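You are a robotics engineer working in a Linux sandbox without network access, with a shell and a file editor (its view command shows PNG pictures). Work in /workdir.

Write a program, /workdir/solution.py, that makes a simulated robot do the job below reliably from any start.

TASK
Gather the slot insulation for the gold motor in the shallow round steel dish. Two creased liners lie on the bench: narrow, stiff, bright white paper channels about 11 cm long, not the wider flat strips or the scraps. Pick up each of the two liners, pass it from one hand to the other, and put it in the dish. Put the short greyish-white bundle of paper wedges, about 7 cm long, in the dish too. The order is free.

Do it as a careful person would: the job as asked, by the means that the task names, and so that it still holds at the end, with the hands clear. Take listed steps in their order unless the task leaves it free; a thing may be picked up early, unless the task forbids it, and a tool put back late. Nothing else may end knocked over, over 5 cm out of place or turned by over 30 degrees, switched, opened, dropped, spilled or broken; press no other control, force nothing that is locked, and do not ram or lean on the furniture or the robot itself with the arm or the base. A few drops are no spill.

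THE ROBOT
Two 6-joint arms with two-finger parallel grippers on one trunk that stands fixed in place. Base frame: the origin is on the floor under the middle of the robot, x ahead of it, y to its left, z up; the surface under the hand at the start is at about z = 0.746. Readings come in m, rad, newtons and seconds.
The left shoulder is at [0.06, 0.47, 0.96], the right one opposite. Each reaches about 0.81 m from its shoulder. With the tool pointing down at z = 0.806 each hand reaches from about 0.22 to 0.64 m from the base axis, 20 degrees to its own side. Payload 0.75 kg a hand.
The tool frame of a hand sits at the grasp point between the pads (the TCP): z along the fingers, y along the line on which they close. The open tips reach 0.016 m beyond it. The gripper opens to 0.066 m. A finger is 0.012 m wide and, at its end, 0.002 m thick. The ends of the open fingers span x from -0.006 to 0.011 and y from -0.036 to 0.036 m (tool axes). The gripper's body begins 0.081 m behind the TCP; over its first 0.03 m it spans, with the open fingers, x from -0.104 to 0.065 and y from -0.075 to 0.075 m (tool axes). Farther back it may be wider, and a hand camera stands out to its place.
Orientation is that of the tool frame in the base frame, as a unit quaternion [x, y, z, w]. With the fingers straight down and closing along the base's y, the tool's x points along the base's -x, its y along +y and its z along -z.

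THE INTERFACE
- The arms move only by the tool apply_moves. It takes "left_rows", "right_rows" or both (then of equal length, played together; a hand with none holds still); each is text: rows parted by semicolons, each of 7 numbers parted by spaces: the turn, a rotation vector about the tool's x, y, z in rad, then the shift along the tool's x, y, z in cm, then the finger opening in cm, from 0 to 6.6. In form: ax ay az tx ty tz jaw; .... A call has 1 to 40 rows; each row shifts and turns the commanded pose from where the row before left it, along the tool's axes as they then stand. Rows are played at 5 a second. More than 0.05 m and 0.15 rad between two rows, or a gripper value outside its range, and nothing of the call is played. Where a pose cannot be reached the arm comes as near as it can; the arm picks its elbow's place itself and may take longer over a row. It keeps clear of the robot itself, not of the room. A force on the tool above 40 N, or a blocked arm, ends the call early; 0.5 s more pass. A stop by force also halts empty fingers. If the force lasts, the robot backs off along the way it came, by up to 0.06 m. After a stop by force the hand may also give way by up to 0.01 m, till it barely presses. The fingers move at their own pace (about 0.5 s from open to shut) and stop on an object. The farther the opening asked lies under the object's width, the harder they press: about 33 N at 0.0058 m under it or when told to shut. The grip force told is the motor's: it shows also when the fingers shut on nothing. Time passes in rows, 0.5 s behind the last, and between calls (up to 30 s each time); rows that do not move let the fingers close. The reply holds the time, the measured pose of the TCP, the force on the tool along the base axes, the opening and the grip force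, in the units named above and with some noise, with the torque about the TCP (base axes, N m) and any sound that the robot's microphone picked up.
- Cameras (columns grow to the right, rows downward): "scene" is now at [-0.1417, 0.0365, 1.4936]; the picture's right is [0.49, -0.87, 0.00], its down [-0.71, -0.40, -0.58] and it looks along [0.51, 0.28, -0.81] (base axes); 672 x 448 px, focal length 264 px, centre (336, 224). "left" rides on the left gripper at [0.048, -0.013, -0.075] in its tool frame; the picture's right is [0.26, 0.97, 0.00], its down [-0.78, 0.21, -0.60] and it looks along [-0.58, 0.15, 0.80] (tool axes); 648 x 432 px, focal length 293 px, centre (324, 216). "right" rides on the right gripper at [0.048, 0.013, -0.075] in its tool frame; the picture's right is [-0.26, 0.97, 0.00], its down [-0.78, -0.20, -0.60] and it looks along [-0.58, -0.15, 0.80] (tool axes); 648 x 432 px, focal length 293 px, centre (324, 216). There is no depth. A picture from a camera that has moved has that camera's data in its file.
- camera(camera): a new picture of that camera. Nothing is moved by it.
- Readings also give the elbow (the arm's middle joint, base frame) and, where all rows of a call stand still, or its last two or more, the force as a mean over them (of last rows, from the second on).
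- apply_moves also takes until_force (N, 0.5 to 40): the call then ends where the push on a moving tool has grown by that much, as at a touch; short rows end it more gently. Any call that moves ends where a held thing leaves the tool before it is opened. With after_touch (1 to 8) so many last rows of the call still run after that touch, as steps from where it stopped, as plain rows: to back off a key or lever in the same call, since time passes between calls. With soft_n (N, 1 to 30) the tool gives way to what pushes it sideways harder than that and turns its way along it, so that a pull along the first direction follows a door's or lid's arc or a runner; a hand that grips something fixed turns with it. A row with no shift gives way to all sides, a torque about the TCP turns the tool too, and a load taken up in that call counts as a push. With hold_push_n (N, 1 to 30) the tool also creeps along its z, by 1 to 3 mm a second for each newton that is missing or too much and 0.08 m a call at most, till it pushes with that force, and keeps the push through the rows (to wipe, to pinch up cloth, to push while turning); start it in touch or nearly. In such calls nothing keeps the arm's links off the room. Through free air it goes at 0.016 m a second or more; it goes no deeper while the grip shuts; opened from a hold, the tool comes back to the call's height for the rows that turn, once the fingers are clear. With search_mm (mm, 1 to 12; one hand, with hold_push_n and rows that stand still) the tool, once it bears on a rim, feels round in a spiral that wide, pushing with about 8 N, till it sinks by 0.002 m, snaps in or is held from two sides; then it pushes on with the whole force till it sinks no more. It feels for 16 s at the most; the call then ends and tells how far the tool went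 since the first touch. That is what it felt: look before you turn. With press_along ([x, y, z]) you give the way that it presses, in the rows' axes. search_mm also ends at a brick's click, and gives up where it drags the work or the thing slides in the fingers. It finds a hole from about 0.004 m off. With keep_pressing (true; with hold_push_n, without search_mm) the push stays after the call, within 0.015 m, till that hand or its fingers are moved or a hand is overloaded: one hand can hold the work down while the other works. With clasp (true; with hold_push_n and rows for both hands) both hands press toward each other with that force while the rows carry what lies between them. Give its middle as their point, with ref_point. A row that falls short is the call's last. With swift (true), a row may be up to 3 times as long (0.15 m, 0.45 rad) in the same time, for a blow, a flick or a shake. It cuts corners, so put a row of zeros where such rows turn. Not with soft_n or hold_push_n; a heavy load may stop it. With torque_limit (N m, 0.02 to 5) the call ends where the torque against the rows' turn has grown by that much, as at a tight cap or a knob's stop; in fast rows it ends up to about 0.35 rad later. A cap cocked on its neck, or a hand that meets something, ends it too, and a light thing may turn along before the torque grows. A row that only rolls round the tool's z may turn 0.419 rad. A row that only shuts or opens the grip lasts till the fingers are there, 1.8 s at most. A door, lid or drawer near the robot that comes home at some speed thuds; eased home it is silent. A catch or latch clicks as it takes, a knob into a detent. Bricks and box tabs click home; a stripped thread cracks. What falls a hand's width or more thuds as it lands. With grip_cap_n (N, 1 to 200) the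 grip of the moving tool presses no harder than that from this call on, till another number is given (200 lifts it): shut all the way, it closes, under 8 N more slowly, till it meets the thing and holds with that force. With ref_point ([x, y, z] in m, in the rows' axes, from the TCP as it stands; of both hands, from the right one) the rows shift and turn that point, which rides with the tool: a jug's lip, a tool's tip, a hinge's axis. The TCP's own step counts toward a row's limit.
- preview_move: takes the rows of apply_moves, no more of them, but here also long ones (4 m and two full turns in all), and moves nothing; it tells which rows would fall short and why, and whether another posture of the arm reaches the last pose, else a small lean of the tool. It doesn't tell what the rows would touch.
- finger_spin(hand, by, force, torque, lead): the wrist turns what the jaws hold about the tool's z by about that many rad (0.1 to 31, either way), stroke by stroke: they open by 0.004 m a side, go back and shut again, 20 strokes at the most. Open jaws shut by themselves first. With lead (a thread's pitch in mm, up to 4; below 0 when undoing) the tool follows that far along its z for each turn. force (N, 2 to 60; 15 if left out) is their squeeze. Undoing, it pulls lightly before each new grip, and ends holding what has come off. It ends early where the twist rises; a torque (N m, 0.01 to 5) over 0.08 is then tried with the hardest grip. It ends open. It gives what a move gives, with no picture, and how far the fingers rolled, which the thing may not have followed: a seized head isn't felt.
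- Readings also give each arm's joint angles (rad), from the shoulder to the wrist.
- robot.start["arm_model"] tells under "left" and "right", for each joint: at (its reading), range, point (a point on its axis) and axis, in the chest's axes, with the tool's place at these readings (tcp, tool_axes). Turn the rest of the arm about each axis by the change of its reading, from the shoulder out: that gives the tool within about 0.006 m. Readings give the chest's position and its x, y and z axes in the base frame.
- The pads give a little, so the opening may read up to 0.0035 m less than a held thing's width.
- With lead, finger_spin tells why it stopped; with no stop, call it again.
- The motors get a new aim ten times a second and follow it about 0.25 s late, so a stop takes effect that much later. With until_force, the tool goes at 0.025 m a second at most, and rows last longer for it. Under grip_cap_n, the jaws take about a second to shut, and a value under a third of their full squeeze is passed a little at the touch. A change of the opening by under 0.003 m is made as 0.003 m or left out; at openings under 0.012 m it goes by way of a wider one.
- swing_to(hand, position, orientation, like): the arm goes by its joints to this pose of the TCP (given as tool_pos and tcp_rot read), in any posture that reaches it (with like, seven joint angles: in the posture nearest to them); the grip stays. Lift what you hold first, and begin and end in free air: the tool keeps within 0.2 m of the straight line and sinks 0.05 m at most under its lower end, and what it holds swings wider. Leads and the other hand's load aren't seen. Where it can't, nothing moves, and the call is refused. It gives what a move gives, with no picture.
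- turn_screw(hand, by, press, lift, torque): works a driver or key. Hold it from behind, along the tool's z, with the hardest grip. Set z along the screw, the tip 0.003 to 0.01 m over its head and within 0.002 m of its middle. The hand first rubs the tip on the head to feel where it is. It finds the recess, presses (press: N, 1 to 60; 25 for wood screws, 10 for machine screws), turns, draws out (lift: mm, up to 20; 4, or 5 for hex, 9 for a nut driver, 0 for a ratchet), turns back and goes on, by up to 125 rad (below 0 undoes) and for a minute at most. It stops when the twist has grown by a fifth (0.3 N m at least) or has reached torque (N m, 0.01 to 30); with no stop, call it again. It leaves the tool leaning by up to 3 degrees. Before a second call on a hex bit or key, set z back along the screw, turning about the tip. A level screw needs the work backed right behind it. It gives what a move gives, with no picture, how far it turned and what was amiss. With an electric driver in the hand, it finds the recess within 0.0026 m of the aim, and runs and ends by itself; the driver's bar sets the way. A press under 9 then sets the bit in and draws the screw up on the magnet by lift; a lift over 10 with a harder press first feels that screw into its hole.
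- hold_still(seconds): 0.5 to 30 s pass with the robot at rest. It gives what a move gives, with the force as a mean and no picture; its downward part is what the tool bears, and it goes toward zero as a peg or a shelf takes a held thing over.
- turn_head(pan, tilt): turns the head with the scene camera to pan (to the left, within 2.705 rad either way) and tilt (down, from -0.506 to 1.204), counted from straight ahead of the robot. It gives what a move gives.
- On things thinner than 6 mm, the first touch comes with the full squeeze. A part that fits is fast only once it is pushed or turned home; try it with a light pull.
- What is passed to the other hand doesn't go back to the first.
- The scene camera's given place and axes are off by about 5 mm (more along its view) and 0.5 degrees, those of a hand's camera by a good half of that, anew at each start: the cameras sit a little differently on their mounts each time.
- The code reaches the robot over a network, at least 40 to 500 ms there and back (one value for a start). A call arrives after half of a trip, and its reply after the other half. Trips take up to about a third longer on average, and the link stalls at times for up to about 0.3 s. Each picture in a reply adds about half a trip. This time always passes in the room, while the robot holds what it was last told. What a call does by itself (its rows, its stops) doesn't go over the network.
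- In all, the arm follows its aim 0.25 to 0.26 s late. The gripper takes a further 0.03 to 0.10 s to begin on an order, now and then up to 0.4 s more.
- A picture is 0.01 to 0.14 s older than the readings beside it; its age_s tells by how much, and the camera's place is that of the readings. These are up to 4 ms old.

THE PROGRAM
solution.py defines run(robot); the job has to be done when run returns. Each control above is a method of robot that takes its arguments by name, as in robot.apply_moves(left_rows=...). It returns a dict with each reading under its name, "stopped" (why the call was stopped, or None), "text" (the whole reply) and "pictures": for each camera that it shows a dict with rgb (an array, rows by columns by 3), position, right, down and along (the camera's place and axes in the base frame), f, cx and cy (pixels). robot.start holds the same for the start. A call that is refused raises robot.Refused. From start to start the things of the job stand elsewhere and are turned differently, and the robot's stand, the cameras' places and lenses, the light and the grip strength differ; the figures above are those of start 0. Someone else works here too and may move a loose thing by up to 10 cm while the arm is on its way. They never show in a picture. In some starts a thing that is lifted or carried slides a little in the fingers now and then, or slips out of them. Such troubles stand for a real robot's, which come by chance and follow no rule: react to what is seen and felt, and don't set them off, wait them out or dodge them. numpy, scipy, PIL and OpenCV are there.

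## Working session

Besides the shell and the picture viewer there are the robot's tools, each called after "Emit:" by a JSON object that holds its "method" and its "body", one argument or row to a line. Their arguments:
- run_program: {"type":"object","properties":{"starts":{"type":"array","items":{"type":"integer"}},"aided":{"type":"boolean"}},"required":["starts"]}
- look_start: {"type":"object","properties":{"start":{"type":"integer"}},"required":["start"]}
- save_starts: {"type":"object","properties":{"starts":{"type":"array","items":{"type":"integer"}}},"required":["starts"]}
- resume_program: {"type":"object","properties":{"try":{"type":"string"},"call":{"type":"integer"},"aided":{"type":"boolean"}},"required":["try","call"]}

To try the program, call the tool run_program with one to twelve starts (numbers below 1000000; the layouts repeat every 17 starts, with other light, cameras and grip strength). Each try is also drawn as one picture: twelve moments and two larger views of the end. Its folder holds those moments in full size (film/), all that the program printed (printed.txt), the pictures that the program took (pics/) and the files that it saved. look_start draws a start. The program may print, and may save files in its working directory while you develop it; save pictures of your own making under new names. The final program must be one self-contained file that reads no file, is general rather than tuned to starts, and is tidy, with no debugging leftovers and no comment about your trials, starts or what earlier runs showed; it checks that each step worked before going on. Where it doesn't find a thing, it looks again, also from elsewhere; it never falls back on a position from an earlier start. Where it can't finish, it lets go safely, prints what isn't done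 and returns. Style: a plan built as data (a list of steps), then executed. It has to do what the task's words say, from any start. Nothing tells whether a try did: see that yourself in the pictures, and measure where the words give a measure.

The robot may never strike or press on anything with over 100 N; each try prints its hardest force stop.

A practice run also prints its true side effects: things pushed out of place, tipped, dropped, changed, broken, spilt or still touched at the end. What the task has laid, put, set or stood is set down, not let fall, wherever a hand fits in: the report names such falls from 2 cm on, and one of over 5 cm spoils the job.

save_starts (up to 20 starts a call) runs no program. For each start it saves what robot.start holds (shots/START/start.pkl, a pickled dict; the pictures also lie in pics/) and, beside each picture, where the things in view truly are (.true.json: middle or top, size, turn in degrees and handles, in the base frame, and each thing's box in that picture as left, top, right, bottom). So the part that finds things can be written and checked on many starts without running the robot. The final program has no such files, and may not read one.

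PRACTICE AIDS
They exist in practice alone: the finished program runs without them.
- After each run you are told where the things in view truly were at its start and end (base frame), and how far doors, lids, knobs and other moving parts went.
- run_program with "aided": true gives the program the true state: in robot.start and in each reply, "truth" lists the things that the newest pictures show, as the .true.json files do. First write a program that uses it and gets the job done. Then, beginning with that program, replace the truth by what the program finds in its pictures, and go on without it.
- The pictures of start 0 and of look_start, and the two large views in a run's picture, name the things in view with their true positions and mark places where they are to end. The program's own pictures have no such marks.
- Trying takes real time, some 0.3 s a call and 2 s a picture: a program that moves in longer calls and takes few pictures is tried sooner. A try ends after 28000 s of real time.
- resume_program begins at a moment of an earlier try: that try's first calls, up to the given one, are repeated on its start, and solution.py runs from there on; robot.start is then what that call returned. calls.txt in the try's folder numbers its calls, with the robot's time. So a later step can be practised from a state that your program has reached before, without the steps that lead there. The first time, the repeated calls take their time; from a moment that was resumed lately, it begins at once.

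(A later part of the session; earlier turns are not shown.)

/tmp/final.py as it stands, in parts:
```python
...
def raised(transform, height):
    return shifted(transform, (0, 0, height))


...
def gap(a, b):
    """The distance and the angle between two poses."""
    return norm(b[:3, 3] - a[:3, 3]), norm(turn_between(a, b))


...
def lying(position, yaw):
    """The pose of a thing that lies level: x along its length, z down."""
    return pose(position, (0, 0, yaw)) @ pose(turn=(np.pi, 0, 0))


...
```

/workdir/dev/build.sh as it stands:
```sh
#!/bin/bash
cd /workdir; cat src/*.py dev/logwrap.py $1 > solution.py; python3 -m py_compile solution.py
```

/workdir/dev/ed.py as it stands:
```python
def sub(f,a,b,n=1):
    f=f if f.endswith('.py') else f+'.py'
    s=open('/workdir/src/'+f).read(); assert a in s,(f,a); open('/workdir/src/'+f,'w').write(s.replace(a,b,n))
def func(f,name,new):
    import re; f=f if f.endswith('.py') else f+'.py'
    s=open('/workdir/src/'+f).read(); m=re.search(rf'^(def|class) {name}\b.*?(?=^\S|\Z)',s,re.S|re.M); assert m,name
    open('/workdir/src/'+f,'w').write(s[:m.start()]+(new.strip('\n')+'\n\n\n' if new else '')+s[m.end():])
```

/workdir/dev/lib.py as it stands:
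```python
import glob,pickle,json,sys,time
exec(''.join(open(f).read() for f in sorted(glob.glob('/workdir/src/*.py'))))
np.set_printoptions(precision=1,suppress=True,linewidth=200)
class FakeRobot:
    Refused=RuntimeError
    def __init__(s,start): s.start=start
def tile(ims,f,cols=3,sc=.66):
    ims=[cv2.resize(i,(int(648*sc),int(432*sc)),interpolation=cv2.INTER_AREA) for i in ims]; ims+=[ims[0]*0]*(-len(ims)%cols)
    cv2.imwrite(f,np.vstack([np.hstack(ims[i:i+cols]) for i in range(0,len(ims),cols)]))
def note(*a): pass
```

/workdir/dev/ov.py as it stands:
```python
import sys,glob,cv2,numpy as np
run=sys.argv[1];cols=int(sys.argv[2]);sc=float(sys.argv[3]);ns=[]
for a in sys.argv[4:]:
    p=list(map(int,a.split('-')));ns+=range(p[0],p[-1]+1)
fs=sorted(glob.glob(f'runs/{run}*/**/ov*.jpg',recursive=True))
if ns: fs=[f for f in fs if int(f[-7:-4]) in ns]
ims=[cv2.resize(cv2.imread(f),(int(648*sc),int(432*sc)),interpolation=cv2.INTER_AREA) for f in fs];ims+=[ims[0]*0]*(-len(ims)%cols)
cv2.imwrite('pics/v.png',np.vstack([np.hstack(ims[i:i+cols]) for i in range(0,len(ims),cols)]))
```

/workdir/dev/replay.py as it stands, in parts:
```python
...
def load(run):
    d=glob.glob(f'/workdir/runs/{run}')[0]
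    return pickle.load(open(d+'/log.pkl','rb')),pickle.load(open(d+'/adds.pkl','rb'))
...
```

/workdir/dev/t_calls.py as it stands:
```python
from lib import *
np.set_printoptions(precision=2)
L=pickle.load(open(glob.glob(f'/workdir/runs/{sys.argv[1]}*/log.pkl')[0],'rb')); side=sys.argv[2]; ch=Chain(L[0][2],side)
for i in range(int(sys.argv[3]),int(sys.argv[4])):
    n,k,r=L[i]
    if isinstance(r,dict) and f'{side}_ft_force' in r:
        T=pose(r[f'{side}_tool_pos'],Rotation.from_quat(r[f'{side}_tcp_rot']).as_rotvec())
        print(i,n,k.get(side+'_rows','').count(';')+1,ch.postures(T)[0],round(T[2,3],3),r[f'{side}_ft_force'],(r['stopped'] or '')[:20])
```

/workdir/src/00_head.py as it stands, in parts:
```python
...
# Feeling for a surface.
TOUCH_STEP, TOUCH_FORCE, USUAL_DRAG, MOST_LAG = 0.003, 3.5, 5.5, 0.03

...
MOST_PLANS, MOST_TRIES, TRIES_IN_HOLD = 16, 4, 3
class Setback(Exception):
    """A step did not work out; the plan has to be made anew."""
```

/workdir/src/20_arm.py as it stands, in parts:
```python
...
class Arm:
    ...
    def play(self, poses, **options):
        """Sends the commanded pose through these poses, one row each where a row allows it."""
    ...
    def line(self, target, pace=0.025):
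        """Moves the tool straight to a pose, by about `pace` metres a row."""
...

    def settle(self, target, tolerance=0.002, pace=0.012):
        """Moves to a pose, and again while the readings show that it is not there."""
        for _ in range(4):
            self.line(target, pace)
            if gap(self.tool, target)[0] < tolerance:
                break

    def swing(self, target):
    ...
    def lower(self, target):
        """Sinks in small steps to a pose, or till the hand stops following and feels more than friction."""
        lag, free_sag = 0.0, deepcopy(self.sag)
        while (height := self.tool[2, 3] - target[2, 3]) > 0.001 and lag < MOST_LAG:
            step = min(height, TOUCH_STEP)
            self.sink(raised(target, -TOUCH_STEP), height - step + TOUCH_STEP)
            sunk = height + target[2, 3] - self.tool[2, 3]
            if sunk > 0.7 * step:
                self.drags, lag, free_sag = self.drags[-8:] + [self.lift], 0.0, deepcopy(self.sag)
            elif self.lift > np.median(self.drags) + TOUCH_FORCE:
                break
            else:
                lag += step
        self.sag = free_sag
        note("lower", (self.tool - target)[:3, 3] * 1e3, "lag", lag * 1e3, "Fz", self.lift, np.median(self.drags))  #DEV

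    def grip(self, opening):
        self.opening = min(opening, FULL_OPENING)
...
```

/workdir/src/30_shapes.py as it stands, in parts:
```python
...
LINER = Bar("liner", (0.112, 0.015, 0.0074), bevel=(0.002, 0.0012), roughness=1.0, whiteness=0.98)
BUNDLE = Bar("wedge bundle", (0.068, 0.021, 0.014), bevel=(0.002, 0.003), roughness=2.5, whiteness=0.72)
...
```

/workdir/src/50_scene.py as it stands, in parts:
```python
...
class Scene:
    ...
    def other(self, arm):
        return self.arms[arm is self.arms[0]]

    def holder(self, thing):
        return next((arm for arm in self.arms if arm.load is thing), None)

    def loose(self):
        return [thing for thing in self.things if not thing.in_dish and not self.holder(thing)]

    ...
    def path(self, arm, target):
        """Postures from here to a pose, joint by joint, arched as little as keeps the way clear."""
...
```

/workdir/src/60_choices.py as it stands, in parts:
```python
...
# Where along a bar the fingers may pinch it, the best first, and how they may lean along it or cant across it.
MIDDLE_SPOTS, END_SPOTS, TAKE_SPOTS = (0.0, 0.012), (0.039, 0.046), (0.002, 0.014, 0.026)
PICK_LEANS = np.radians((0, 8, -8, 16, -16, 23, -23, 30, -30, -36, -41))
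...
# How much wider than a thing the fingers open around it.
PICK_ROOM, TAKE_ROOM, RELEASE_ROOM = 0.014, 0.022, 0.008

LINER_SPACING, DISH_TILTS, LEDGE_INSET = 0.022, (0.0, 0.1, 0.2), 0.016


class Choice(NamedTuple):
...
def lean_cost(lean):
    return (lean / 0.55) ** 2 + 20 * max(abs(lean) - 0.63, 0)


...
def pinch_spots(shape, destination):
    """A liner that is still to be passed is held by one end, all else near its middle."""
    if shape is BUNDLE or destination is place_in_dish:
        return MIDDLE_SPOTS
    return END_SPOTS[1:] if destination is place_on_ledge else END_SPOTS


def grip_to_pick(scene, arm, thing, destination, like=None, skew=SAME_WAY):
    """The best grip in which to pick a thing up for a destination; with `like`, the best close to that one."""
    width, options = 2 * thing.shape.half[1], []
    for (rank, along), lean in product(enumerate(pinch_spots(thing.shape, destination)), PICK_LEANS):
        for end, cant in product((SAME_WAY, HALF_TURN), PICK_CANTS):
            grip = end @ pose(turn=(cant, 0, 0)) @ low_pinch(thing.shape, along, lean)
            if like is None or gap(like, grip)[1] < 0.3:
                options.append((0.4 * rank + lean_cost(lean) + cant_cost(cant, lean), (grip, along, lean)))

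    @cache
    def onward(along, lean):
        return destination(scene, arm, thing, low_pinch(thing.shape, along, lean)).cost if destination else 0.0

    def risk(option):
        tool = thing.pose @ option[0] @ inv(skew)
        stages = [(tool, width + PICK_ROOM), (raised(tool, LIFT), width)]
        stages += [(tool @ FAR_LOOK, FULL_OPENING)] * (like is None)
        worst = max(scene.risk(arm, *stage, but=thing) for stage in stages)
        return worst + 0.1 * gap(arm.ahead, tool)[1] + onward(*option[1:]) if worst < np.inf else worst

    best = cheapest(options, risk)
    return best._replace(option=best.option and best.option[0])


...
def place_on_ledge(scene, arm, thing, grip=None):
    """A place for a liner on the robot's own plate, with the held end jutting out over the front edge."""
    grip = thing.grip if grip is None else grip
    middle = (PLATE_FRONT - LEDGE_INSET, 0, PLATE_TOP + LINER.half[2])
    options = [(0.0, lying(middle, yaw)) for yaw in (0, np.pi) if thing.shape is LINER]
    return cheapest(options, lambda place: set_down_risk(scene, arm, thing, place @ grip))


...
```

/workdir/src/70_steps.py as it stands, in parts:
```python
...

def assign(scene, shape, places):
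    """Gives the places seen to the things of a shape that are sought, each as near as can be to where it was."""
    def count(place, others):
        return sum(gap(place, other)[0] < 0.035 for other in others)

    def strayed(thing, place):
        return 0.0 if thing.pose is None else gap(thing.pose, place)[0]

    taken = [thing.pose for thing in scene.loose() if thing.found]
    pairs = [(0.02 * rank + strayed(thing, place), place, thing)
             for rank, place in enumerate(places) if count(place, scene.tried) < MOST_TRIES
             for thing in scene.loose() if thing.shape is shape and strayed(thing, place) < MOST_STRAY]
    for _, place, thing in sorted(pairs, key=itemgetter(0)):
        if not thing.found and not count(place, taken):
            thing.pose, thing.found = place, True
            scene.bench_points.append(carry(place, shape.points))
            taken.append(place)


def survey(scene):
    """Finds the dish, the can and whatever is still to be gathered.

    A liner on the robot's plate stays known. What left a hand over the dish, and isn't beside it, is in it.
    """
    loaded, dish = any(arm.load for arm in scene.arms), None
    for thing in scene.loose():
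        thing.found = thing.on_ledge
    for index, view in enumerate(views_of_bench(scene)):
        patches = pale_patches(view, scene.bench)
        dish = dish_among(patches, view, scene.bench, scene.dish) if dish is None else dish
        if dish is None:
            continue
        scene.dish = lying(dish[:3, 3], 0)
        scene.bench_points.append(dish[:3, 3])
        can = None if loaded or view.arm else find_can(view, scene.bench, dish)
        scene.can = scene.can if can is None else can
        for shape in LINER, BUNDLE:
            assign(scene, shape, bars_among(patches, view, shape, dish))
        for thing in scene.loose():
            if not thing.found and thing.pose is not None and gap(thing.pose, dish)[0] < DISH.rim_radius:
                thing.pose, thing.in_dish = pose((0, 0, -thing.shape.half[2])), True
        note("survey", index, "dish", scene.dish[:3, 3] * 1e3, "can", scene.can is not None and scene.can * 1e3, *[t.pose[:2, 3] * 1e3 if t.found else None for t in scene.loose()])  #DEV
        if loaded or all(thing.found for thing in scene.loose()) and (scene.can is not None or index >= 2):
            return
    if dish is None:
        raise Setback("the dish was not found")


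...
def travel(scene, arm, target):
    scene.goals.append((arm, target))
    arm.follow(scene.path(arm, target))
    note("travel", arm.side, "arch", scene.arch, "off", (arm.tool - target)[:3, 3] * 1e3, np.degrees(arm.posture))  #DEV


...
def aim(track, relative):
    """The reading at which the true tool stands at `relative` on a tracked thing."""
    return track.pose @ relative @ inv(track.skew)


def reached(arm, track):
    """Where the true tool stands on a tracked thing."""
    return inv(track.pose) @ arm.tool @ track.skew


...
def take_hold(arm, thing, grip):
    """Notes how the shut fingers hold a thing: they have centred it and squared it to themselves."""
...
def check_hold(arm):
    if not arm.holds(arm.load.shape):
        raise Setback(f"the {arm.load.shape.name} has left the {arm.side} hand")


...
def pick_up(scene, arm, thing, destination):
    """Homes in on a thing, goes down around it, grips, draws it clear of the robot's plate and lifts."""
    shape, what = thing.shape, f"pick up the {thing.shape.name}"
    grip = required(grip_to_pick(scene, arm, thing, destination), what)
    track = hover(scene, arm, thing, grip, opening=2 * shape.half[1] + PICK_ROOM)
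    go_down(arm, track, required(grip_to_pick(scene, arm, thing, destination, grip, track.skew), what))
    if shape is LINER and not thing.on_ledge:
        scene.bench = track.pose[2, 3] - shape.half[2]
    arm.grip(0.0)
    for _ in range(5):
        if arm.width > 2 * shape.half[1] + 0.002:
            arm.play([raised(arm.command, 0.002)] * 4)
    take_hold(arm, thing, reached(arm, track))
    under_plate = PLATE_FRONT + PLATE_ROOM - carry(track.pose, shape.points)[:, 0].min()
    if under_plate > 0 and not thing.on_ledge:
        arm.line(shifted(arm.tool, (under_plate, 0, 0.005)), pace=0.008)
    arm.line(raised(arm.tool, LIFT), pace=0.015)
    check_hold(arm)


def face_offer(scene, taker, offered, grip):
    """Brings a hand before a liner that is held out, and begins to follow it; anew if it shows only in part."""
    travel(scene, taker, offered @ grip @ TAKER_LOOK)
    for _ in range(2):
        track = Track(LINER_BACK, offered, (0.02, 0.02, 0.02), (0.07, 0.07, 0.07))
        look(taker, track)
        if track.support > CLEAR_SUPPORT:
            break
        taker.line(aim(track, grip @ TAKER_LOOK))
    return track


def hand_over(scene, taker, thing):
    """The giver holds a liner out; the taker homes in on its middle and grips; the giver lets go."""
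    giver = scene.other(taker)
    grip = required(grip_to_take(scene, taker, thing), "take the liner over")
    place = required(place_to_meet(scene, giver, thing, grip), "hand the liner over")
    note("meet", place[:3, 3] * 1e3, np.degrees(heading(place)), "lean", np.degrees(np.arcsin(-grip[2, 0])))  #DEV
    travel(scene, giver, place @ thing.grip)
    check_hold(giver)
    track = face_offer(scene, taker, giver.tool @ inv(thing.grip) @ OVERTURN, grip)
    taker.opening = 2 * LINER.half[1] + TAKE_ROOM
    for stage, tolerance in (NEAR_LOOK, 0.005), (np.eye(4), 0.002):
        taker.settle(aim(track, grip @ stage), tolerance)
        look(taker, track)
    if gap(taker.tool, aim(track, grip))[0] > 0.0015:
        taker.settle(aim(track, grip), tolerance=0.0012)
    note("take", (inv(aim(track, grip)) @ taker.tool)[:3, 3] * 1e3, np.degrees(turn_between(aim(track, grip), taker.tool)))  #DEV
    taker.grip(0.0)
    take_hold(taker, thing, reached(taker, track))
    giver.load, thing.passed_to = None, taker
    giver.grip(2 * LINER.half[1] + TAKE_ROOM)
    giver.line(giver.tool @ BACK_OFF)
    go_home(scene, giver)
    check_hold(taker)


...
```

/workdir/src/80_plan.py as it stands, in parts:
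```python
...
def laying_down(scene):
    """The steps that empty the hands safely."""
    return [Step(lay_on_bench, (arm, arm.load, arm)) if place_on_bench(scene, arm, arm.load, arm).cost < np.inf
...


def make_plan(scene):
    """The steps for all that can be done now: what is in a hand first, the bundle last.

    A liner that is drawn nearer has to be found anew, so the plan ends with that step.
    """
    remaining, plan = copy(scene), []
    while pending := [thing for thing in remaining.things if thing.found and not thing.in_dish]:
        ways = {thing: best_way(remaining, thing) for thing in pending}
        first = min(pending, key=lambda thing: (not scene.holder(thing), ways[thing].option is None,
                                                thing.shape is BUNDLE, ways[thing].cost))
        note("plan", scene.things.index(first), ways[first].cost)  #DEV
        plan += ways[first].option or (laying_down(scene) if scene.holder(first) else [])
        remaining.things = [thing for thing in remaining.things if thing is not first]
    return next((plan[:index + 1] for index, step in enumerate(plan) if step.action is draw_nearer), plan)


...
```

```bash
cd /workdir && python3 dev/t_calls.py 047_start7/ right 134 148 2>&1 | tail -1; python3 - <<'E'
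import pickle,glob,numpy as np
L=pickle.load(open('/workdir/runs/047_start7/log.pkl','rb'))
for i in list(range(135,148))+list(range(162,174)):
    n,k,r=L[i]
    if 'right_grip_width' in r:
        rows=np.array([x.split() for x in k.get('right_rows','0 0 0 0 0 0 0').split(';')],float)
        print(i,n,r['right_grip_width'],r['right_grip_force'],r['right_ft_force'],r['right_tool_pos'],np.round(rows[:,3:6].sum(0)*10,1))
E
grep -h " lower " runs/03[5-9]*/notes.txt runs/047*/notes.txt | python3 -c "
import sys,re,numpy as np
F=[float(re.search(r'Fz ([-\d.]+)',l)[1]) for l in sys.stdin]; print(len(F),np.percentile(F,[50,90,97,99,100]))"; python3 dev/ov.py 047_start7/ 2 0.8 29-30 33-34
```

```text
IndexError: list index out of range
135 apply_moves 0.0338 0.2 [4.5, 0.1, 8.0] [0.2624, -0.4176, 0.7768] [0.1 0.3 9.5]
137 apply_moves 0.0338 0.1 [6.3, 0.6, 7.8] [0.2608, -0.4155, 0.7749] [-3.  -0.4  3.1]
138 apply_moves 0.0338 0.1 [3.8, 1.3, 7.3] [0.2597, -0.4142, 0.7714] [-0.3  0.2  2.7]
139 apply_moves 0.0338 0.0 [2.2, 2.0, 7.1] [0.2599, -0.4155, 0.7677] [1.7 0.9 3.1]
140 apply_moves 0.0338 0.1 [5.3, 0.5, 8.6] [0.2614, -0.4154, 0.7643] [ 0.5 -0.3  3.2]
141 apply_moves 0.0338 0.0 [0.9, 1.7, 8.2] [0.2595, -0.4161, 0.7613] [-0.3  0.7  3.1]
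142 apply_moves 0.0338 0.3 [3.5, -0.4, 7.9] [0.2613, -0.4166, 0.7583] [ 0.4 -0.7  2.9]
143 apply_moves 0.034 1.1 [-1.3, -2.3, 23.0] [0.2615, -0.4166, 0.7582] [-0.7  0.1  3. ]
145 apply_moves 0.0228 3.8 [-2.3, -3.5, 5.6] [0.2582, -0.4207, 0.7578] [0. 0. 0.]
146 hold_still 0.0258 0.0 [-4.0, 0.8, 0.7] [0.259, -0.4198, 0.7578] [0. 0. 0.]
147 apply_moves 0.0258 0.0 [-2.8, -0.1, 0.3] [0.259, -0.4198, 0.7578] [0. 0. 0.]
163 apply_moves 0.0338 0.0 [1.3, 1.2, 6.4] [0.2601, -0.4211, 0.7732] [-0.1  2.5  2.8]
164 apply_moves 0.0338 0.1 [4.3, 1.7, 7.8] [0.2602, -0.4209, 0.7708] [ 0.6 -0.3  2.9]
165 apply_moves 0.0338 0.0 [2.2, -0.2, 7.5] [0.2578, -0.4223, 0.7679] [ 0.5 -0.3  2.8]
166 apply_moves 0.0338 0.1 [0.2, -1.1, 8.1] [0.2581, -0.4209, 0.7653] [0.  1.6 2.8]
167 apply_moves 0.0338 0.1 [-0.7, 1.8, 7.0] [0.2592, -0.4218, 0.7621] [-1.6  0.1  2.9]
168 apply_moves 0.0334 0.1 [1.9, 1.4, 13.5] [0.2609, -0.4213, 0.7596] [0.2 0.5 3. ]
169 apply_moves 0.0334 0.0 [-2.6, -2.8, 20.9] [0.2609, -0.4213, 0.7595] [2.  0.  2.8]
171 apply_moves 0.0202 17.1 [0.3, 1.0, 17.7] [0.2631, -0.4185, 0.7589] [0. 0. 0.]
172 apply_moves 0.02 17.3 [0.0, -0.1, -11.4] [0.2622, -0.4193, 0.8595] [  -8.5    2.3 -110. ]
173 apply_moves 0.02 17.4 [-16.0, -6.4, -5.0] [0.4731, -0.3024, 0.9509] [-137.2  189.7  -98.3]
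398 [ 9.1   11.2   13.109 14.518 23.   ]Traceback (most recent call last):
  File "/workdir/dev/ov.py", line 7, in <module>
    ims=[cv2.resize(cv2.imread(f),(int(648*sc),int(432*sc)),interpolation=cv2.INTER_AREA) for f in fs];ims+=[ims[0]*0]*(-len(ims)%cols)
                                                                                                             ~~~^^^
IndexError: list index out of range
```

View /workdir/runs/047_start10009/film.png

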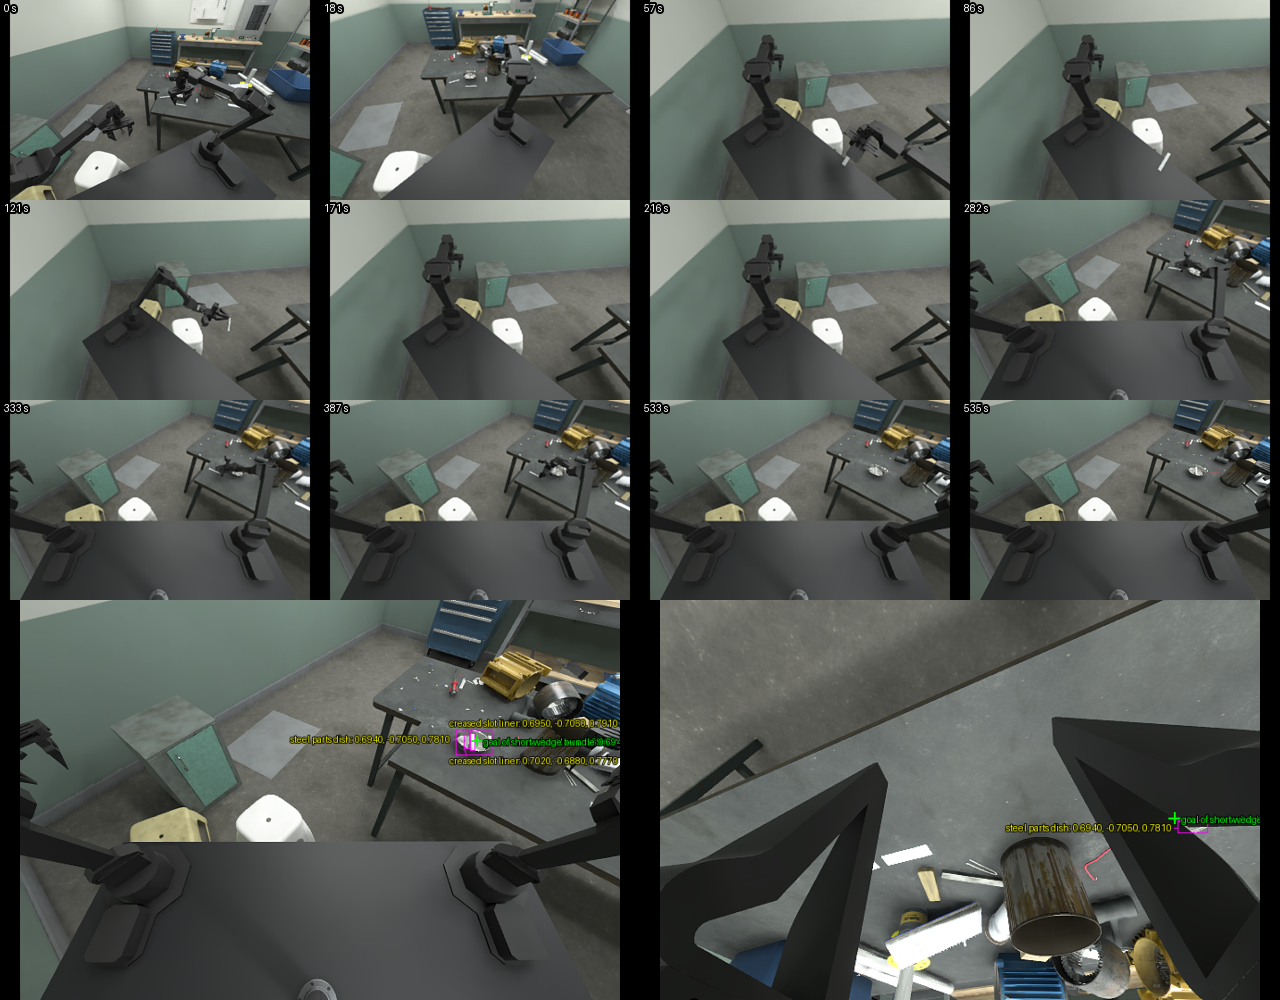

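```bash
cd /workdir && python3 - <<'E'
import sys; sys.path.insert(0,'dev')
from ed import *
sub('00_head','TOUCH_STEP, TOUCH_FORCE, USUAL_DRAG, MOST_LAG = 0.003, 3.5, 5.5, 0.03','TOUCH_STEP, TOUCH_FORCE, HARD_TOUCH, USUAL_DRAG, MOST_LAG = 0.003, 3.5, 9.0, 5.5, 0.03')
sub('20_arm','''        """Sinks in small steps to a pose, or till the hand stops following and feels more than friction."""
''','''        """Sinks in small steps to a pose, or till the hand stops following and feels more than friction.

        Where the arm is stiff, the last step presses hard and is taken back.
        """
''')
sub('20_arm','''        self.sag = free_sag
''','''        self.sag = free_sag
        if self.lift > np.median(self.drags) + HARD_TOUCH:
            self.play([raised(self.command, TOUCH_STEP)])
''')
sub('20_arm','''    def settle(self, target, tolerance=0.002, pace=0.012):
        """Moves to a pose, and again while the readings show that it is not there."""
        for _ in range(4):
            self.line(target, pace)
            if gap(self.tool, target)[0] < tolerance:
                break
''','''    def is_at(self, target, tolerance):
        """Whether the tool is at a place, within one tolerance or one for each of its axes."""
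        return norm((inv(target) @ self.tool)[:3, 3] / tolerance) < 1

    def settle(self, target, tolerance, tries=4):
        """Moves to a pose, and again while the readings show that it is not there."""
        for _ in range(tries):
            self.line(target, pace=0.012)
            if self.is_at(target, tolerance):
                break
''')
sub('60_choices','(0.039, 0.046)','(0.039, 0.042, 0.046)')
sub('60_choices','END_SPOTS[1:] if destination','END_SPOTS[1:2] if destination')
sub('60_choices','options.append((0.4 * rank + lean_cost(lean) + cant_cost','options.append((0.4 * rank ** 2 + lean_cost(lean) + cant_cost')
sub('60_choices','''PICK_ROOM, TAKE_ROOM, RELEASE_ROOM = 0.014, 0.022, 0.008
''','''PICK_ROOM, TAKE_ROOM, RELEASE_ROOM = 0.014, 0.022, 0.008

# A hand-over needs the taker centred, above all where its fingers close, and the giver's pads fully on the liner.
TAKE_TOLERANCE, FIRM_WIDTH = (0.0025, 0.001, 0.0018), 0.0132
''')
sub('70_steps','''    if gap(taker.tool, aim(track, grip))[0] > 0.0015:
        taker.settle(aim(track, grip), tolerance=0.0012)
''','''    if not taker.is_at(aim(track, grip), TAKE_TOLERANCE):
        taker.settle(aim(track, grip), TAKE_TOLERANCE, tries=7)
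    check_offer(giver)
''')
sub('70_steps','''    travel(scene, giver, place @ thing.grip)
    check_hold(giver)
''','''    travel(scene, giver, place @ thing.grip)
    check_offer(giver)
''')
sub('70_steps','''def face_offer(''','''def check_offer(giver):
    """A liner that has slid half out of the fingers would spring out at a touch, so that hold is given up."""
    check_hold(giver)
    if giver.width < FIRM_WIDTH and giver.setbacks_in_hold < TRIES_IN_HOLD:
        giver.setbacks_in_hold = TRIES_IN_HOLD - 1
        raise Setback(f"the liner has slid in the {giver.side} hand")


def face_offer(''')
E
grep -n "settle(" src/*.py; ls runs/047_start10009/ov*.jpg | tail -1; python3 dev/ov.py 047_start10009 2 0.8 $(ls runs/047_start10009/ov*.jpg | tail -2 | sed 's/.*ov0*//; s/.jpg//')
cat > dev/x_slid.py <<'E'

_co = check_offer; _n = []
def check_offer(giver):
    global FIRM_WIDTH
    _n.append(1)
    FIRM_WIDTH = 0.02 if len(_n) in (1, 5) else 0.0132
    _co(giver)
E
bash dev/build.sh dev/x_slid.py
```

```text
src/20_arm.py:178:    def settle(self, target, tolerance, tries=4):
src/70_steps.py:161:    arm.settle(aim(track, grip @ NEAR_LOOK), tolerance=0.006)
src/70_steps.py:175:        arm.settle(raised(aim(track, down), 0.03), tolerance=0.006)
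src/70_steps.py:247:        taker.settle(aim(track, grip @ stage), tolerance)
src/70_steps.py:250:        taker.settle(aim(track, grip), TAKE_TOLERANCE, tries=7)
src/70_steps.py:276:    arm.settle(raised(aim(track, place @ thing.grip), 0.07), tolerance=0.005)
runs/047_start10009/ov055.jpg
```

View /workdir/pics/v.png

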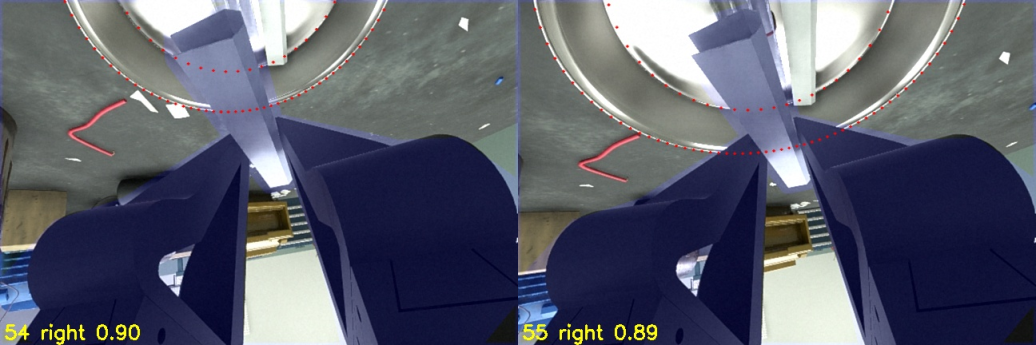

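Emit:
{"method": "run_program", "body": {
  "starts": [420106,7,63872]
}}

```text
start 420106: the program ran to its end; ended at 854 s after 356 calls; force stops 0; side effects: none; picture: runs/048_start420106/film.png
truly, at the start (base frame, m): creased slot liner middle [0.401, 0.725, 0.763], turned -7.0 degrees; steel parts dish middle [0.594, 0.788, 0.78], turned 147.0 degrees; creased slot liner middle [0.604, 0.493, 0.763], turned 108.0 degrees; short wedge bundle middle [0.686, 0.554, 0.766], turned 135.0 degrees
truly, at the end (base frame, m): creased slot liner middle [0.604, 0.768, 0.781], turned -66.0 degrees; steel parts dish middle [0.594, 0.788, 0.78], turned 147.0 degrees; creased slot liner middle [0.601, 0.776, 0.776], turned 112.0 degrees; short wedge bundle middle [0.589, 0.787, 0.783], turned 113.0 degrees
Setback in hand_over: the liner has slid in the right hand
Setback in pick_up: the liner is not where the right hand looked for it
Setback in pick_up: the liner is not where the right hand looked for it
Setback in pick_up: the liner is not where the right hand looked for it
Setback in pick_up: the liner is not where the right hand looked for it
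Setback in pick_up: the liner is not where the right hand looked for it
Setback in pick_up: the liner is not where the right hand looked for it
Setback in pick_up: the liner is not where the right hand looked for it
Setback in pick_up: the liner is not where the right hand looked for it
Setback in pick_up: the liner is not where the right hand looked for it
Setback in pick_up: the liner is not where the right hand looked for it
Setback in pick_up: the liner is not where the right hand looked for it
Setback in pick_up: the liner is not where the right hand looked for it
Setback in pick_up: the liner is not where the right hand looked for it
Setback in pick_up: the liner is not where the right hand looked for it
Not done: a liner is not in the dish; a liner was not passed over.

start 7: the program ran to its end; ended at 476 s after 266 calls; force stops 0; side effects: none; picture: runs/048_start7/film.png
truly, at the start (base frame, m): creased slot liner middle [0.32, -0.091, 0.745], turned -97.0 degrees; steel parts dish middle [0.505, -0.304, 0.762], turned 118.0 degrees; creased slot liner middle [0.25, -0.297, 0.745], turned -60.0 degrees; short wedge bundle middle [0.262, -0.417, 0.748], turned 48.0 degrees; open varnish can middle [0.296, -0.594, 0.827], turned 68.0 degrees; paper scrap middle [0.438, -0.463, 0.742], turned 48.0 degrees; paper offcut middle [0.471, -0.455, 0.742], its own corners [[0.465, -0.442, 0.742], [0.456, -0.455, 0.742], [0.477, -0.469, 0.742], [0.486, -0.456, 0.742]], 100% lying open; red wire offcut middle [0.44, -0.536, 0.743], turned 48.0 degrees; flat steel bar middle [0.252, -0.693, 0.747], turned 101.0 degrees
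truly, at the end (base frame, m): creased slot liner middle [0.504, -0.303, 0.776], turned -79.0 degrees; steel parts dish middle [0.505, -0.304, 0.762], turned 118.0 degrees; creased slot liner middle [0.507, -0.322, 0.758], turned -83.0 degrees; short wedge bundle middle [0.506, -0.301, 0.765], turned -88.0 degrees; open varnish can middle [0.296, -0.594, 0.827], turned 68.0 degrees; paper scrap middle [0.438, -0.463, 0.742], turned 48.0 degrees; red wire offcut middle [0.44, -0.536, 0.743], turned 48.0 degrees; paper offcut middle [0.471, -0.455, 0.742], its own corners [[0.465, -0.442, 0.742], [0.456, -0.455, 0.742], [0.477, -0.469, 0.742], [0.486, -0.456, 0.742]], 100% lying open; flat steel bar middle [0.252, -0.693, 0.747], turned 101.0 degrees; cotton tape bobbin middle [0.333, -0.786, 0.778], turned 7.0 degrees
Setback in hand_over: the liner has slid in the left hand
Setback in hand_over: the liner has slid in the left hand
Both liners and the wedge bundle are in the dish.

start 63872: the program ran to its end; ended at 759 s after 341 calls; force stops 0; side effects: none; picture: runs/048_start63872/film.png
truly, at the start (base frame, m): creased slot liner middle [0.677, -0.461, 0.762], turned 168.0 degrees; steel parts dish middle [0.696, -0.673, 0.779], turned -55.0 degrees; creased slot liner middle [0.527, -0.604, 0.762], turned -127.0 degrees; short wedge bundle middle [0.456, -0.772, 0.765], turned 44.0 degrees
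truly, at the end (base frame, m): creased slot liner middle [0.696, -0.674, 0.794], turned 73.0 degrees; steel parts dish middle [0.696, -0.673, 0.779], turned -55.0 degrees; creased slot liner middle [0.7, -0.66, 0.775], turned -103.0 degrees; short wedge bundle middle [0.688, -0.674, 0.783], turned 75.0 degrees; open varnish can middle [0.479, -0.951, 0.843], turned 64.0 degrees
Setback in hand_over: the liner has slid in the left hand
Setback in hand_over: the liner has slid in the left hand
Both liners and the wedge bundle are in the dish.
```

```bash
cd /workdir && python3 dev/health.py 048; grep -h "take \[" runs/048*/notes.txt; grep -h "wanted \[-16" runs/048*/notes.txt | cut -c1-40
```

```text
048_start420106 pL1 EL1 pR1 hL1 ! ER1 pL0 EL0 pR0 hL0 dL0 pL2 dL2 pR1 ! pR1 ! pR1 ! pR1 ! pR1 ! pR1 ! pR1 ! pR1 ! pR1 ! pR1 ! pR1 ! pR1 ! pR1 ! pR1 ! | 56 SETBACK the liner has slid in the right hand; 179 touch [-3.2 -2.  -6.7]; #43 pick liner 0.0 d0 sk0 sz0; 204 SETBACK the liner is not where the right hand looked for it; #44 pick liner 0.0 d0 sk0 sz0; 215 SETBACK the liner is not where the right hand looked for it; #45 pick liner 0.0 d0 sk0 sz0; 226 SETBACK the liner is not where the right hand looked for it; #46 pick liner 0.0 d0 sk0 sz0; 237 SETBACK the liner is not where the right hand looked for it; #47 pick liner 0.0 d0 sk0 sz0; 248 SETBACK the liner is not where the right hand looked for it; #48 pick liner 0.0 d0 sk0 sz0; 259 SETBACK the liner is not where the right hand looked for it; #49 pick liner 0.0 d0 sk0 sz0; 271 SETBACK the liner is not where the right hand looked for it; #50 pick liner 0.0 d0 sk0 sz0; 282 SETBACK the liner is not where the right hand looked for it; #51 pick liner 0.0 d0 sk0 sz0; 293 SETBACK the liner is not where the right hand looked for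 it; #52 pick liner 0.0 d0 sk0 sz0; 304 SETBACK the liner is not where the right hand looked for it; #53 pick liner 0.0 d0 sk0 sz0; 315 SETBACK the liner is not where the right hand looked for it; #54 pick liner 0.0 d0 sk0 sz0; 327 SETBACK the liner is not where the right hand looked for it; #55 pick liner 0.18 d48 sk2 sz0; 338 SETBACK the liner is not where the right hand looked for it; #56 pick liner 0.0 d0 sk0 sz0; 349 SETBACK the liner is not where the right hand looked for it
048_start63872 s1 pR1 ER1 pL1 hR1 ! EL1 NR0 pL1 hR1 dR1 pR0 ER0 pL0 hR0 ! EL0 pR2 dR2 pL0 hR0 dR0 | 62 SETBACK the liner has slid in the left hand; #13 lay_ edge 0.73 d1 sk2 sz-0; #15 lay_ edge 0.72 d1 sk2 sz-0; 224 SETBACK the liner has slid in the left hand; #46 lay_ edge 0.72 d1 sk2 sz-0; #48 lay_ edge 0.74 d1 sk2 sz-0
048_start7 pL0 hR0 ! BL0 pR1 BR1 pL1 hR1 dR1 pR2 dR2 pL0 hR0 ! BL0 pL0 hR0 dR0 | 19 SETBACK the liner has slid in the left hand; 139 lag0.0 F18.3; 186 SETBACK the liner has slid in the left hand
138 take [-0.3  0.9 -0.2] [-0.1  0.   0.1]
140 take [ 0.1 -0.3 -0.2] [-0.  -0.1 -0.3]
315 take [-0.5  0.5  0.6] [ 0.1  0.  -0.2]
101 take [-1.3 -0.2  0.8] [-3.3 -0.5  1.2]
242 take [-0.1 -0.5 -0.2] [-0.   0.2  0.3]
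 36 placed [-16.2  -0.5  -3.7] wanted [-
 76 placed [-16.5  -0.3  -4.4] wanted [-
111 placed [-15.4  -0.6  -3.2] wanted [-
 40 placed [-14.9   0.5  -4.2] wanted [-
 84 placed [-15.7   0.6  -4.6] wanted [-
192 placed [-17.1   1.7  -4.1] wanted [-
247 placed [-15.8   0.6  -4.3] wanted [-
```

```bash
cd /workdir && grep -n -A22 "^def make_plan" src/80_plan.py | grep DEV; python3 - <<'E'
import sys; sys.path.insert(0,'dev')
from ed import *
sub('80_plan','what is in a hand first, the bundle last.','what is in a hand or on the plate first, the bundle last.')
sub('80_plan','A liner that is drawn nearer has to be found anew, so the plan ends with that step.','What is drawn nearer, or laid down for want of a way on, has to be found anew, so the plan ends there.')
sub('80_plan','''(not scene.holder(thing), ways[thing].option is None,
                                                thing.shape is BUNDLE, ways[thing].cost))''','''(not scene.holder(thing), ways[thing].option is None,
                                                not thing.on_ledge, thing.shape is BUNDLE, ways[thing].cost))''')
sub('80_plan','''        plan += ways[first].option or (laying_down(scene) if scene.holder(first) else [])
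''','''        if scene.holder(first) and not ways[first].option:
            return laying_down(scene)
        plan += ways[first].option or []
''')
sub('60_choices','''    options = [(0.0, lying(middle, yaw)) for yaw in (0, np.pi) if thing.shape is LINER]
''','''    free = not any(other.on_ledge for other in scene.loose() if other is not thing)
    options = [(0.0, lying(middle, yaw)) for yaw in (0, np.pi) if free and thing.shape is LINER]
''')
sub('70_steps','''def assign(scene, shape, places):''','''def count_near(place, others):
    return sum(gap(place, other)[0] < 0.035 for other in others)


def assign(scene, shape, places):''')
sub('70_steps','''    def count(place, others):
        return sum(gap(place, other)[0] < 0.035 for other in others)

''','')
sub('70_steps','count(place, scene.tried)','count_near(place, scene.tried)')
sub('70_steps','count(place, taken)','count_near(place, taken)')
sub('70_steps','thing.found = thing.on_ledge\n','thing.found = thing.on_ledge and count_near(thing.pose, scene.tried) < MOST_TRIES\n')
sub('70_steps','''    take_hold(arm, thing, reached(arm, track))
    under_plate''','''    take_hold(arm, thing, reached(arm, track))
    scene.tried.pop()
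    under_plate''')
sub('70_steps','''    A liner on the robot's plate stays known. What left a hand over the dish, and isn't beside it, is in it.''',
'''    A liner on the robot's plate stays known while a hand is still to try for it.
    What left a hand over the dish, and isn't beside it, is in it.''')
E
bash dev/build.sh dev/x_slid.py
```

```text
85-        note("plan", scene.things.index(first), ways[first].cost)  #DEV
94-        note(f"{scene.link.readings['time_s']:.0f}s", step.action.__name__, *[getattr(a, "side", None) or scene.things.index(a) for a in step.arguments[:2]])  #DEV
```

Emit:
{"method": "run_program", "body": {
  "starts": [420106,7,63872]
}}

```text
start 420106: the program ran to its end; ended at 683 s after 306 calls; force stops 0; side effects: none; picture: runs/049_start420106/film.png
truly, at the start (base frame, m): creased slot liner middle [0.401, 0.725, 0.763], turned -7.0 degrees; steel parts dish middle [0.594, 0.788, 0.78], turned 147.0 degrees; creased slot liner middle [0.604, 0.493, 0.763], turned 108.0 degrees; short wedge bundle middle [0.686, 0.554, 0.766], turned 135.0 degrees
truly, at the end (base frame, m): creased slot liner middle [0.605, 0.778, 0.776], turned -68.0 degrees; steel parts dish middle [0.601, 0.789, 0.78], turned 151.0 degrees; creased slot liner middle [0.598, 0.797, 0.776], turned 107.0 degrees; short wedge bundle middle [0.586, 0.779, 0.787], turned 119.0 degrees
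Setback in hand_over: the liner has slid in the right hand
Setback in hand_over: the liner has slid in the right hand
Both liners and the wedge bundle are in the dish.

start 7: the program ran to its end; ended at 492 s after 272 calls; force stops 0; side effects: none; picture: runs/049_start7/film.png
truly, at the start (base frame, m): creased slot liner middle [0.32, -0.091, 0.745], turned -97.0 degrees; steel parts dish middle [0.505, -0.304, 0.762], turned 118.0 degrees; creased slot liner middle [0.25, -0.297, 0.745], turned -60.0 degrees; short wedge bundle middle [0.262, -0.417, 0.748], turned 48.0 degrees; open varnish can middle [0.296, -0.594, 0.827], turned 68.0 degrees; paper scrap middle [0.438, -0.463, 0.742], turned 48.0 degrees; paper offcut middle [0.471, -0.455, 0.742], its own corners [[0.465, -0.442, 0.742], [0.456, -0.455, 0.742], [0.477, -0.469, 0.742], [0.486, -0.456, 0.742]], 100% lying open; red wire offcut middle [0.44, -0.536, 0.743], turned 48.0 degrees; flat steel bar middle [0.252, -0.693, 0.747], turned 101.0 degrees
truly, at the end (base frame, m): creased slot liner middle [0.509, -0.315, 0.758], turned -87.0 degrees; steel parts dish middle [0.505, -0.304, 0.762], turned 118.0 degrees; creased slot liner middle [0.507, -0.29, 0.758], turned -88.0 degrees; short wedge bundle middle [0.509, -0.302, 0.77], turned 92.0 degrees; open varnish can middle [0.296, -0.594, 0.827], turned 68.0 degrees; paper scrap middle [0.438, -0.463, 0.742], turned 48.0 degrees; red wire offcut middle [0.44, -0.536, 0.743], turned 48.0 degrees; paper offcut middle [0.471, -0.455, 0.742], its own corners [[0.465, -0.442, 0.742], [0.456, -0.455, 0.742], [0.477, -0.469, 0.742], [0.486, -0.456, 0.742]], 100% lying open; flat steel bar middle [0.252, -0.693, 0.747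], turned 101.0 degrees; cotton tape bobbin middle [0.333, -0.786, 0.778], turned 7.0 degrees
Setback in hand_over: the liner has slid in the left hand
Setback in hand_over: the liner has slid in the left hand
Both liners and the wedge bundle are in the dish.

start 63872: the program ran to its end; ended at 816 s after 368 calls; force stops 0; side effects: none; picture: runs/049_start63872/film.png
truly, at the start (base frame, m): creased slot liner middle [0.677, -0.461, 0.762], turned 168.0 degrees; steel parts dish middle [0.696, -0.673, 0.779], turned -55.0 degrees; creased slot liner middle [0.527, -0.604, 0.762], turned -127.0 degrees; short wedge bundle middle [0.456, -0.772, 0.765], turned 44.0 degrees
truly, at the end (base frame, m): creased slot liner middle [0.695, -0.686, 0.775], turned 80.0 degrees; steel parts dish middle [0.696, -0.673, 0.779], turned -55.0 degrees; creased slot liner middle [0.701, -0.662, 0.775], turned -100.0 degrees; short wedge bundle middle [0.689, -0.668, 0.787], turned 4.0 degrees
Setback in hand_over: the liner has slid in the left hand
Setback in hand_over: the liner has slid in the left hand
Both liners and the wedge bundle are in the dish.
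```

```bash
cd /workdir && python3 dev/health.py 049 | cut -c1-700; grep -h "take \[" runs/049*/notes.txt
```

```text
049_start420106 pL1 EL1 pR1 hL1 ! ER1 pR1 hL1 dL1 pL0 EL0 pR0 hL0 ! ER0 pR0 hL0 dL0 pL2 dL2 | 54 SETBACK the liner has slid in the right hand; 186 SETBACK the liner has slid in the right hand; 260 placed [ 4. -2. -6.]; #62 put_ dish 0.7 d5 sk1 sz2
049_start63872 pR1 ER1 pL1 hR1 ! EL1 pL1 hR1 dR1 NR0 NR0 pR0 ER0 pL0 hR0 ! EL0 pL0 hR0 dR0 pR2 dR2 | 57 SETBACK the liner has slid in the left hand; #13 lay_ edge 0.73 d1 sk2 sz-0; #15 lay_ edge 0.74 d1 sk2 sz-0; 164 touch [  0.2   1.2 -11.9]; 184 lag21.19 F12.7; 253 SETBACK the liner has slid in the left hand; #50 lay_ edge 0.73 d1 sk2 sz-0; #52 lay_ edge 0.73 d1 sk2 sz-0
049_start7 pL0 hR0 ! BL0 pL0 hR0 dR0 pR1 BR1 pL1 hR1 ! BL1 pL1 hR1 dR1 pR2 dR2 | 21 SETBACK the liner has slid in the left hand; 158 SETBACK the liner has slid in the left hand
103 take [-0.2  0.   1.1] [-0.4 -1.1  0.4]
241 take [-0.8 -0.6 -0.3] [ 0.1 -0.2 -0.2]
112 take [ 0.9 -0.7 -0.7] [ 0.1  0.2 -0.1]
307 take [0.6 0.  0.8] [-0.   0.1  0. ]
 77 take [-0.5 -0.1  0. ] [ 0.4 -0.1  0.2]
213 take [ 0.9 -0.8 -0.3] [-0.3  0.6  0.4]
```

```bash
cd /workdir && bash dev/build.sh && cp -r src bak/src_050 && for d in runs/0[2-4]*; do grep -q lay_on_ledge $d/notes.txt 2>/dev/null && echo -n "${d##*start} "; done | tr ' ' '\n' | sort -un | tr '\n' ' '; (OMP_NUM_THREADS=1 nohup python3 dev/t_mc.py 0 36 > /tmp/mc0 2>&1 &) ; echo started
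```

```text
223 258 272 296 3001 10009 63872 420106 797829 started
```

Emit:
{"method": "run_program", "body": {
  "starts": [420106,223,258,296,3001]
}}

```text
start 420106: the program ran to its end; ended at 481 s after 226 calls; force stops 0; side effects: none; picture: runs/050_start420106/film.png
truly, at the start (base frame, m): creased slot liner middle [0.401, 0.725, 0.763], turned -7.0 degrees; steel parts dish middle [0.594, 0.788, 0.78], turned 147.0 degrees; creased slot liner middle [0.604, 0.493, 0.763], turned 108.0 degrees; short wedge bundle middle [0.686, 0.554, 0.766], turned 135.0 degrees
truly, at the end (base frame, m): creased slot liner middle [0.6, 0.777, 0.776], turned -71.0 degrees; steel parts dish middle [0.594, 0.788, 0.78], turned 147.0 degrees; creased slot liner middle [0.593, 0.8, 0.776], turned 109.0 degrees; short wedge bundle middle [0.587, 0.783, 0.787], turned 119.0 degrees
Both liners and the wedge bundle are in the dish.

start 223: the program ran to its end; ended at 726 s after 312 calls; force stops 0; side effects: liner on the floor; picture: runs/050_start223/film.png
truly, at the start (base frame, m): creased slot liner middle [0.725, -0.401, 0.763], turned -97.0 degrees; steel parts dish middle [0.787, -0.595, 0.78], turned 57.0 degrees; creased slot liner middle [0.493, -0.604, 0.763], turned 18.0 degrees; short wedge bundle middle [0.554, -0.686, 0.766], turned 45.0 degrees
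truly, at the end (base frame, m): creased slot liner middle [0.782, -0.612, 0.776], turned -105.0 degrees; steel parts dish middle [0.786, -0.594, 0.78], turned 59.0 degrees; creased slot liner middle [0.381, 0.076, 0.012], turned 0.0 degrees; short wedge bundle middle [0.771, -0.588, 0.78], turned 77.0 degrees; flat liner blank middle [0.307, -0.956, 0.76], its own corners [[0.36, -0.93, 0.759], [0.337, -0.905, 0.759], [0.255, -0.981, 0.759], [0.278, -1.006, 0.759]], 100% lying open
Setback in hand_over: the liner has slid in the left hand
Setback in lay_on_ledge: stopped in row 7 (left hand): the held thing left the tool; the commanded pose is now the measured one
Not done: a liner is not in the dish; a liner was not passed over.

start 258: the program ran to its end; ended at 497 s after 243 calls; force stops 0; side effects: none; picture: runs/050_start258/film.png
truly, at the start (base frame, m): creased slot liner middle [0.677, -0.461, 0.762], turned 168.0 degrees; steel parts dish middle [0.696, -0.673, 0.779], turned -55.0 degrees; creased slot liner middle [0.527, -0.604, 0.762], turned -127.0 degrees; short wedge bundle middle [0.455, -0.772, 0.765], turned 44.0 degrees
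truly, at the end (base frame, m): creased slot liner middle [0.696, -0.686, 0.775], turned 80.0 degrees; steel parts dish middle [0.696, -0.673, 0.779], turned -55.0 degrees; creased slot liner middle [0.701, -0.662, 0.775], turned -100.0 degrees; short wedge bundle middle [0.691, -0.668, 0.787], turned 2.0 degrees; open varnish can middle [0.479, -0.951, 0.843], turned 64.0 degrees
Both liners and the wedge bundle are in the dish.

start 296: the program ran to its end; ended at 428 s after 204 calls; force stops 0; side effects: none; picture: runs/050_start296/film.png
truly, at the start (base frame, m): creased slot liner middle [0.401, 0.511, 0.764], turned -7.0 degrees; steel parts dish middle [0.614, 0.696, 0.781], turned -152.0 degrees; creased slot liner middle [0.606, 0.441, 0.764], turned 30.0 degrees; short wedge bundle middle [0.727, 0.452, 0.767], turned 138.0 degrees
truly, at the end (base frame, m): creased slot liner middle [0.618, 0.683, 0.777], turned -78.0 degrees; steel parts dish middle [0.614, 0.696, 0.781], turned -152.0 degrees; creased slot liner middle [0.613, 0.705, 0.777], turned 101.0 degrees; short wedge bundle middle [0.606, 0.693, 0.788], turned 108.0 degrees
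Both liners and the wedge bundle are in the dish.

start 3001: the program ran to its end; ended at 371 s after 199 calls; force stops 0; side effects: none; picture: runs/050_start3001/film.png
truly, at the start (base frame, m): creased slot liner middle [0.43, 0.805, 0.762], turned -71.0 degrees; steel parts dish middle [0.585, 0.661, 0.779], turned 61.0 degrees; creased slot liner middle [0.495, 0.511, 0.762], turned 105.0 degrees; short wedge bundle middle [0.686, 0.549, 0.765], turned 134.0 degrees
truly, at the end (base frame, m): creased slot liner middle [0.585, 0.672, 0.775], turned -82.0 degrees; steel parts dish middle [0.586, 0.661, 0.779], turned 61.0 degrees; creased slot liner middle [0.586, 0.651, 0.775], turned 98.0 degrees; short wedge bundle middle [0.577, 0.653, 0.787], turned 113.0 degrees
Both liners and the wedge bundle are in the dish.
```

```bash
cd /workdir && python3 dev/health.py 050 | cut -c1-500; wc -l /tmp/mc0; grep -c "INFEAS\|UNFIN\|PATHFAIL" /tmp/mc0; grep "INFEAS\|UNFIN\|PATHFAIL\|Error" /tmp/mc0 | cut -c1-330
```

```text
050_start223 pR0 ER0 pL0 hR0 ! EL0 ! s1 s2 s3 s4 s5 s6 s7 s8 pR1 ER1 pL1 hR1 dR1 pR2 dR2 s1 s2 s3 s4 s5 s6 s7 s8 s1 s2 s3 s4 s5 s6 s7 s8 | 55 SETBACK the liner has slid in the left hand; 62 SETBACK stopped in row 7 (left hand): the held thing left the tool; the commanded pose is now the measured ; 204 placed [  1.   0. -12.]
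050_start258 s1 pR1 ER1 pL1 hR1 dR1 NR0 pR0 ER0 pL0 hR0 dR0 pR2 dR2 | 93 lag18.0 F9.7; 205 lag24.0 F10.6; 223 touch [-3.1  0.4 -5.3]
050_start296 pL0 EL0 pR0 hL0 dL0 pL1 EL1 pR1 hL1 dL1 pL2 dL2 | 183 touch [ 3.2  1.6 -5.8]
050_start3001 pL0 EL0 pR0 hL0 dL0 pL1 EL1 pR1 hL1 dL1 pL2 dL2 | 179 touch [-2.4 -1.7 -6.9]
050_start420106 pL0 EL0 pR0 hL0 dL0 pL1 EL1 pR1 hL1 dL1 pL2 dL2 | 185 touch [ 2.3  0.6 -8. ]; 195 touch [ 1.2  1.8 -8.4]; 204 touch [ 0.3 -0.4 -8.7]
36 /tmp/mc0
0
```

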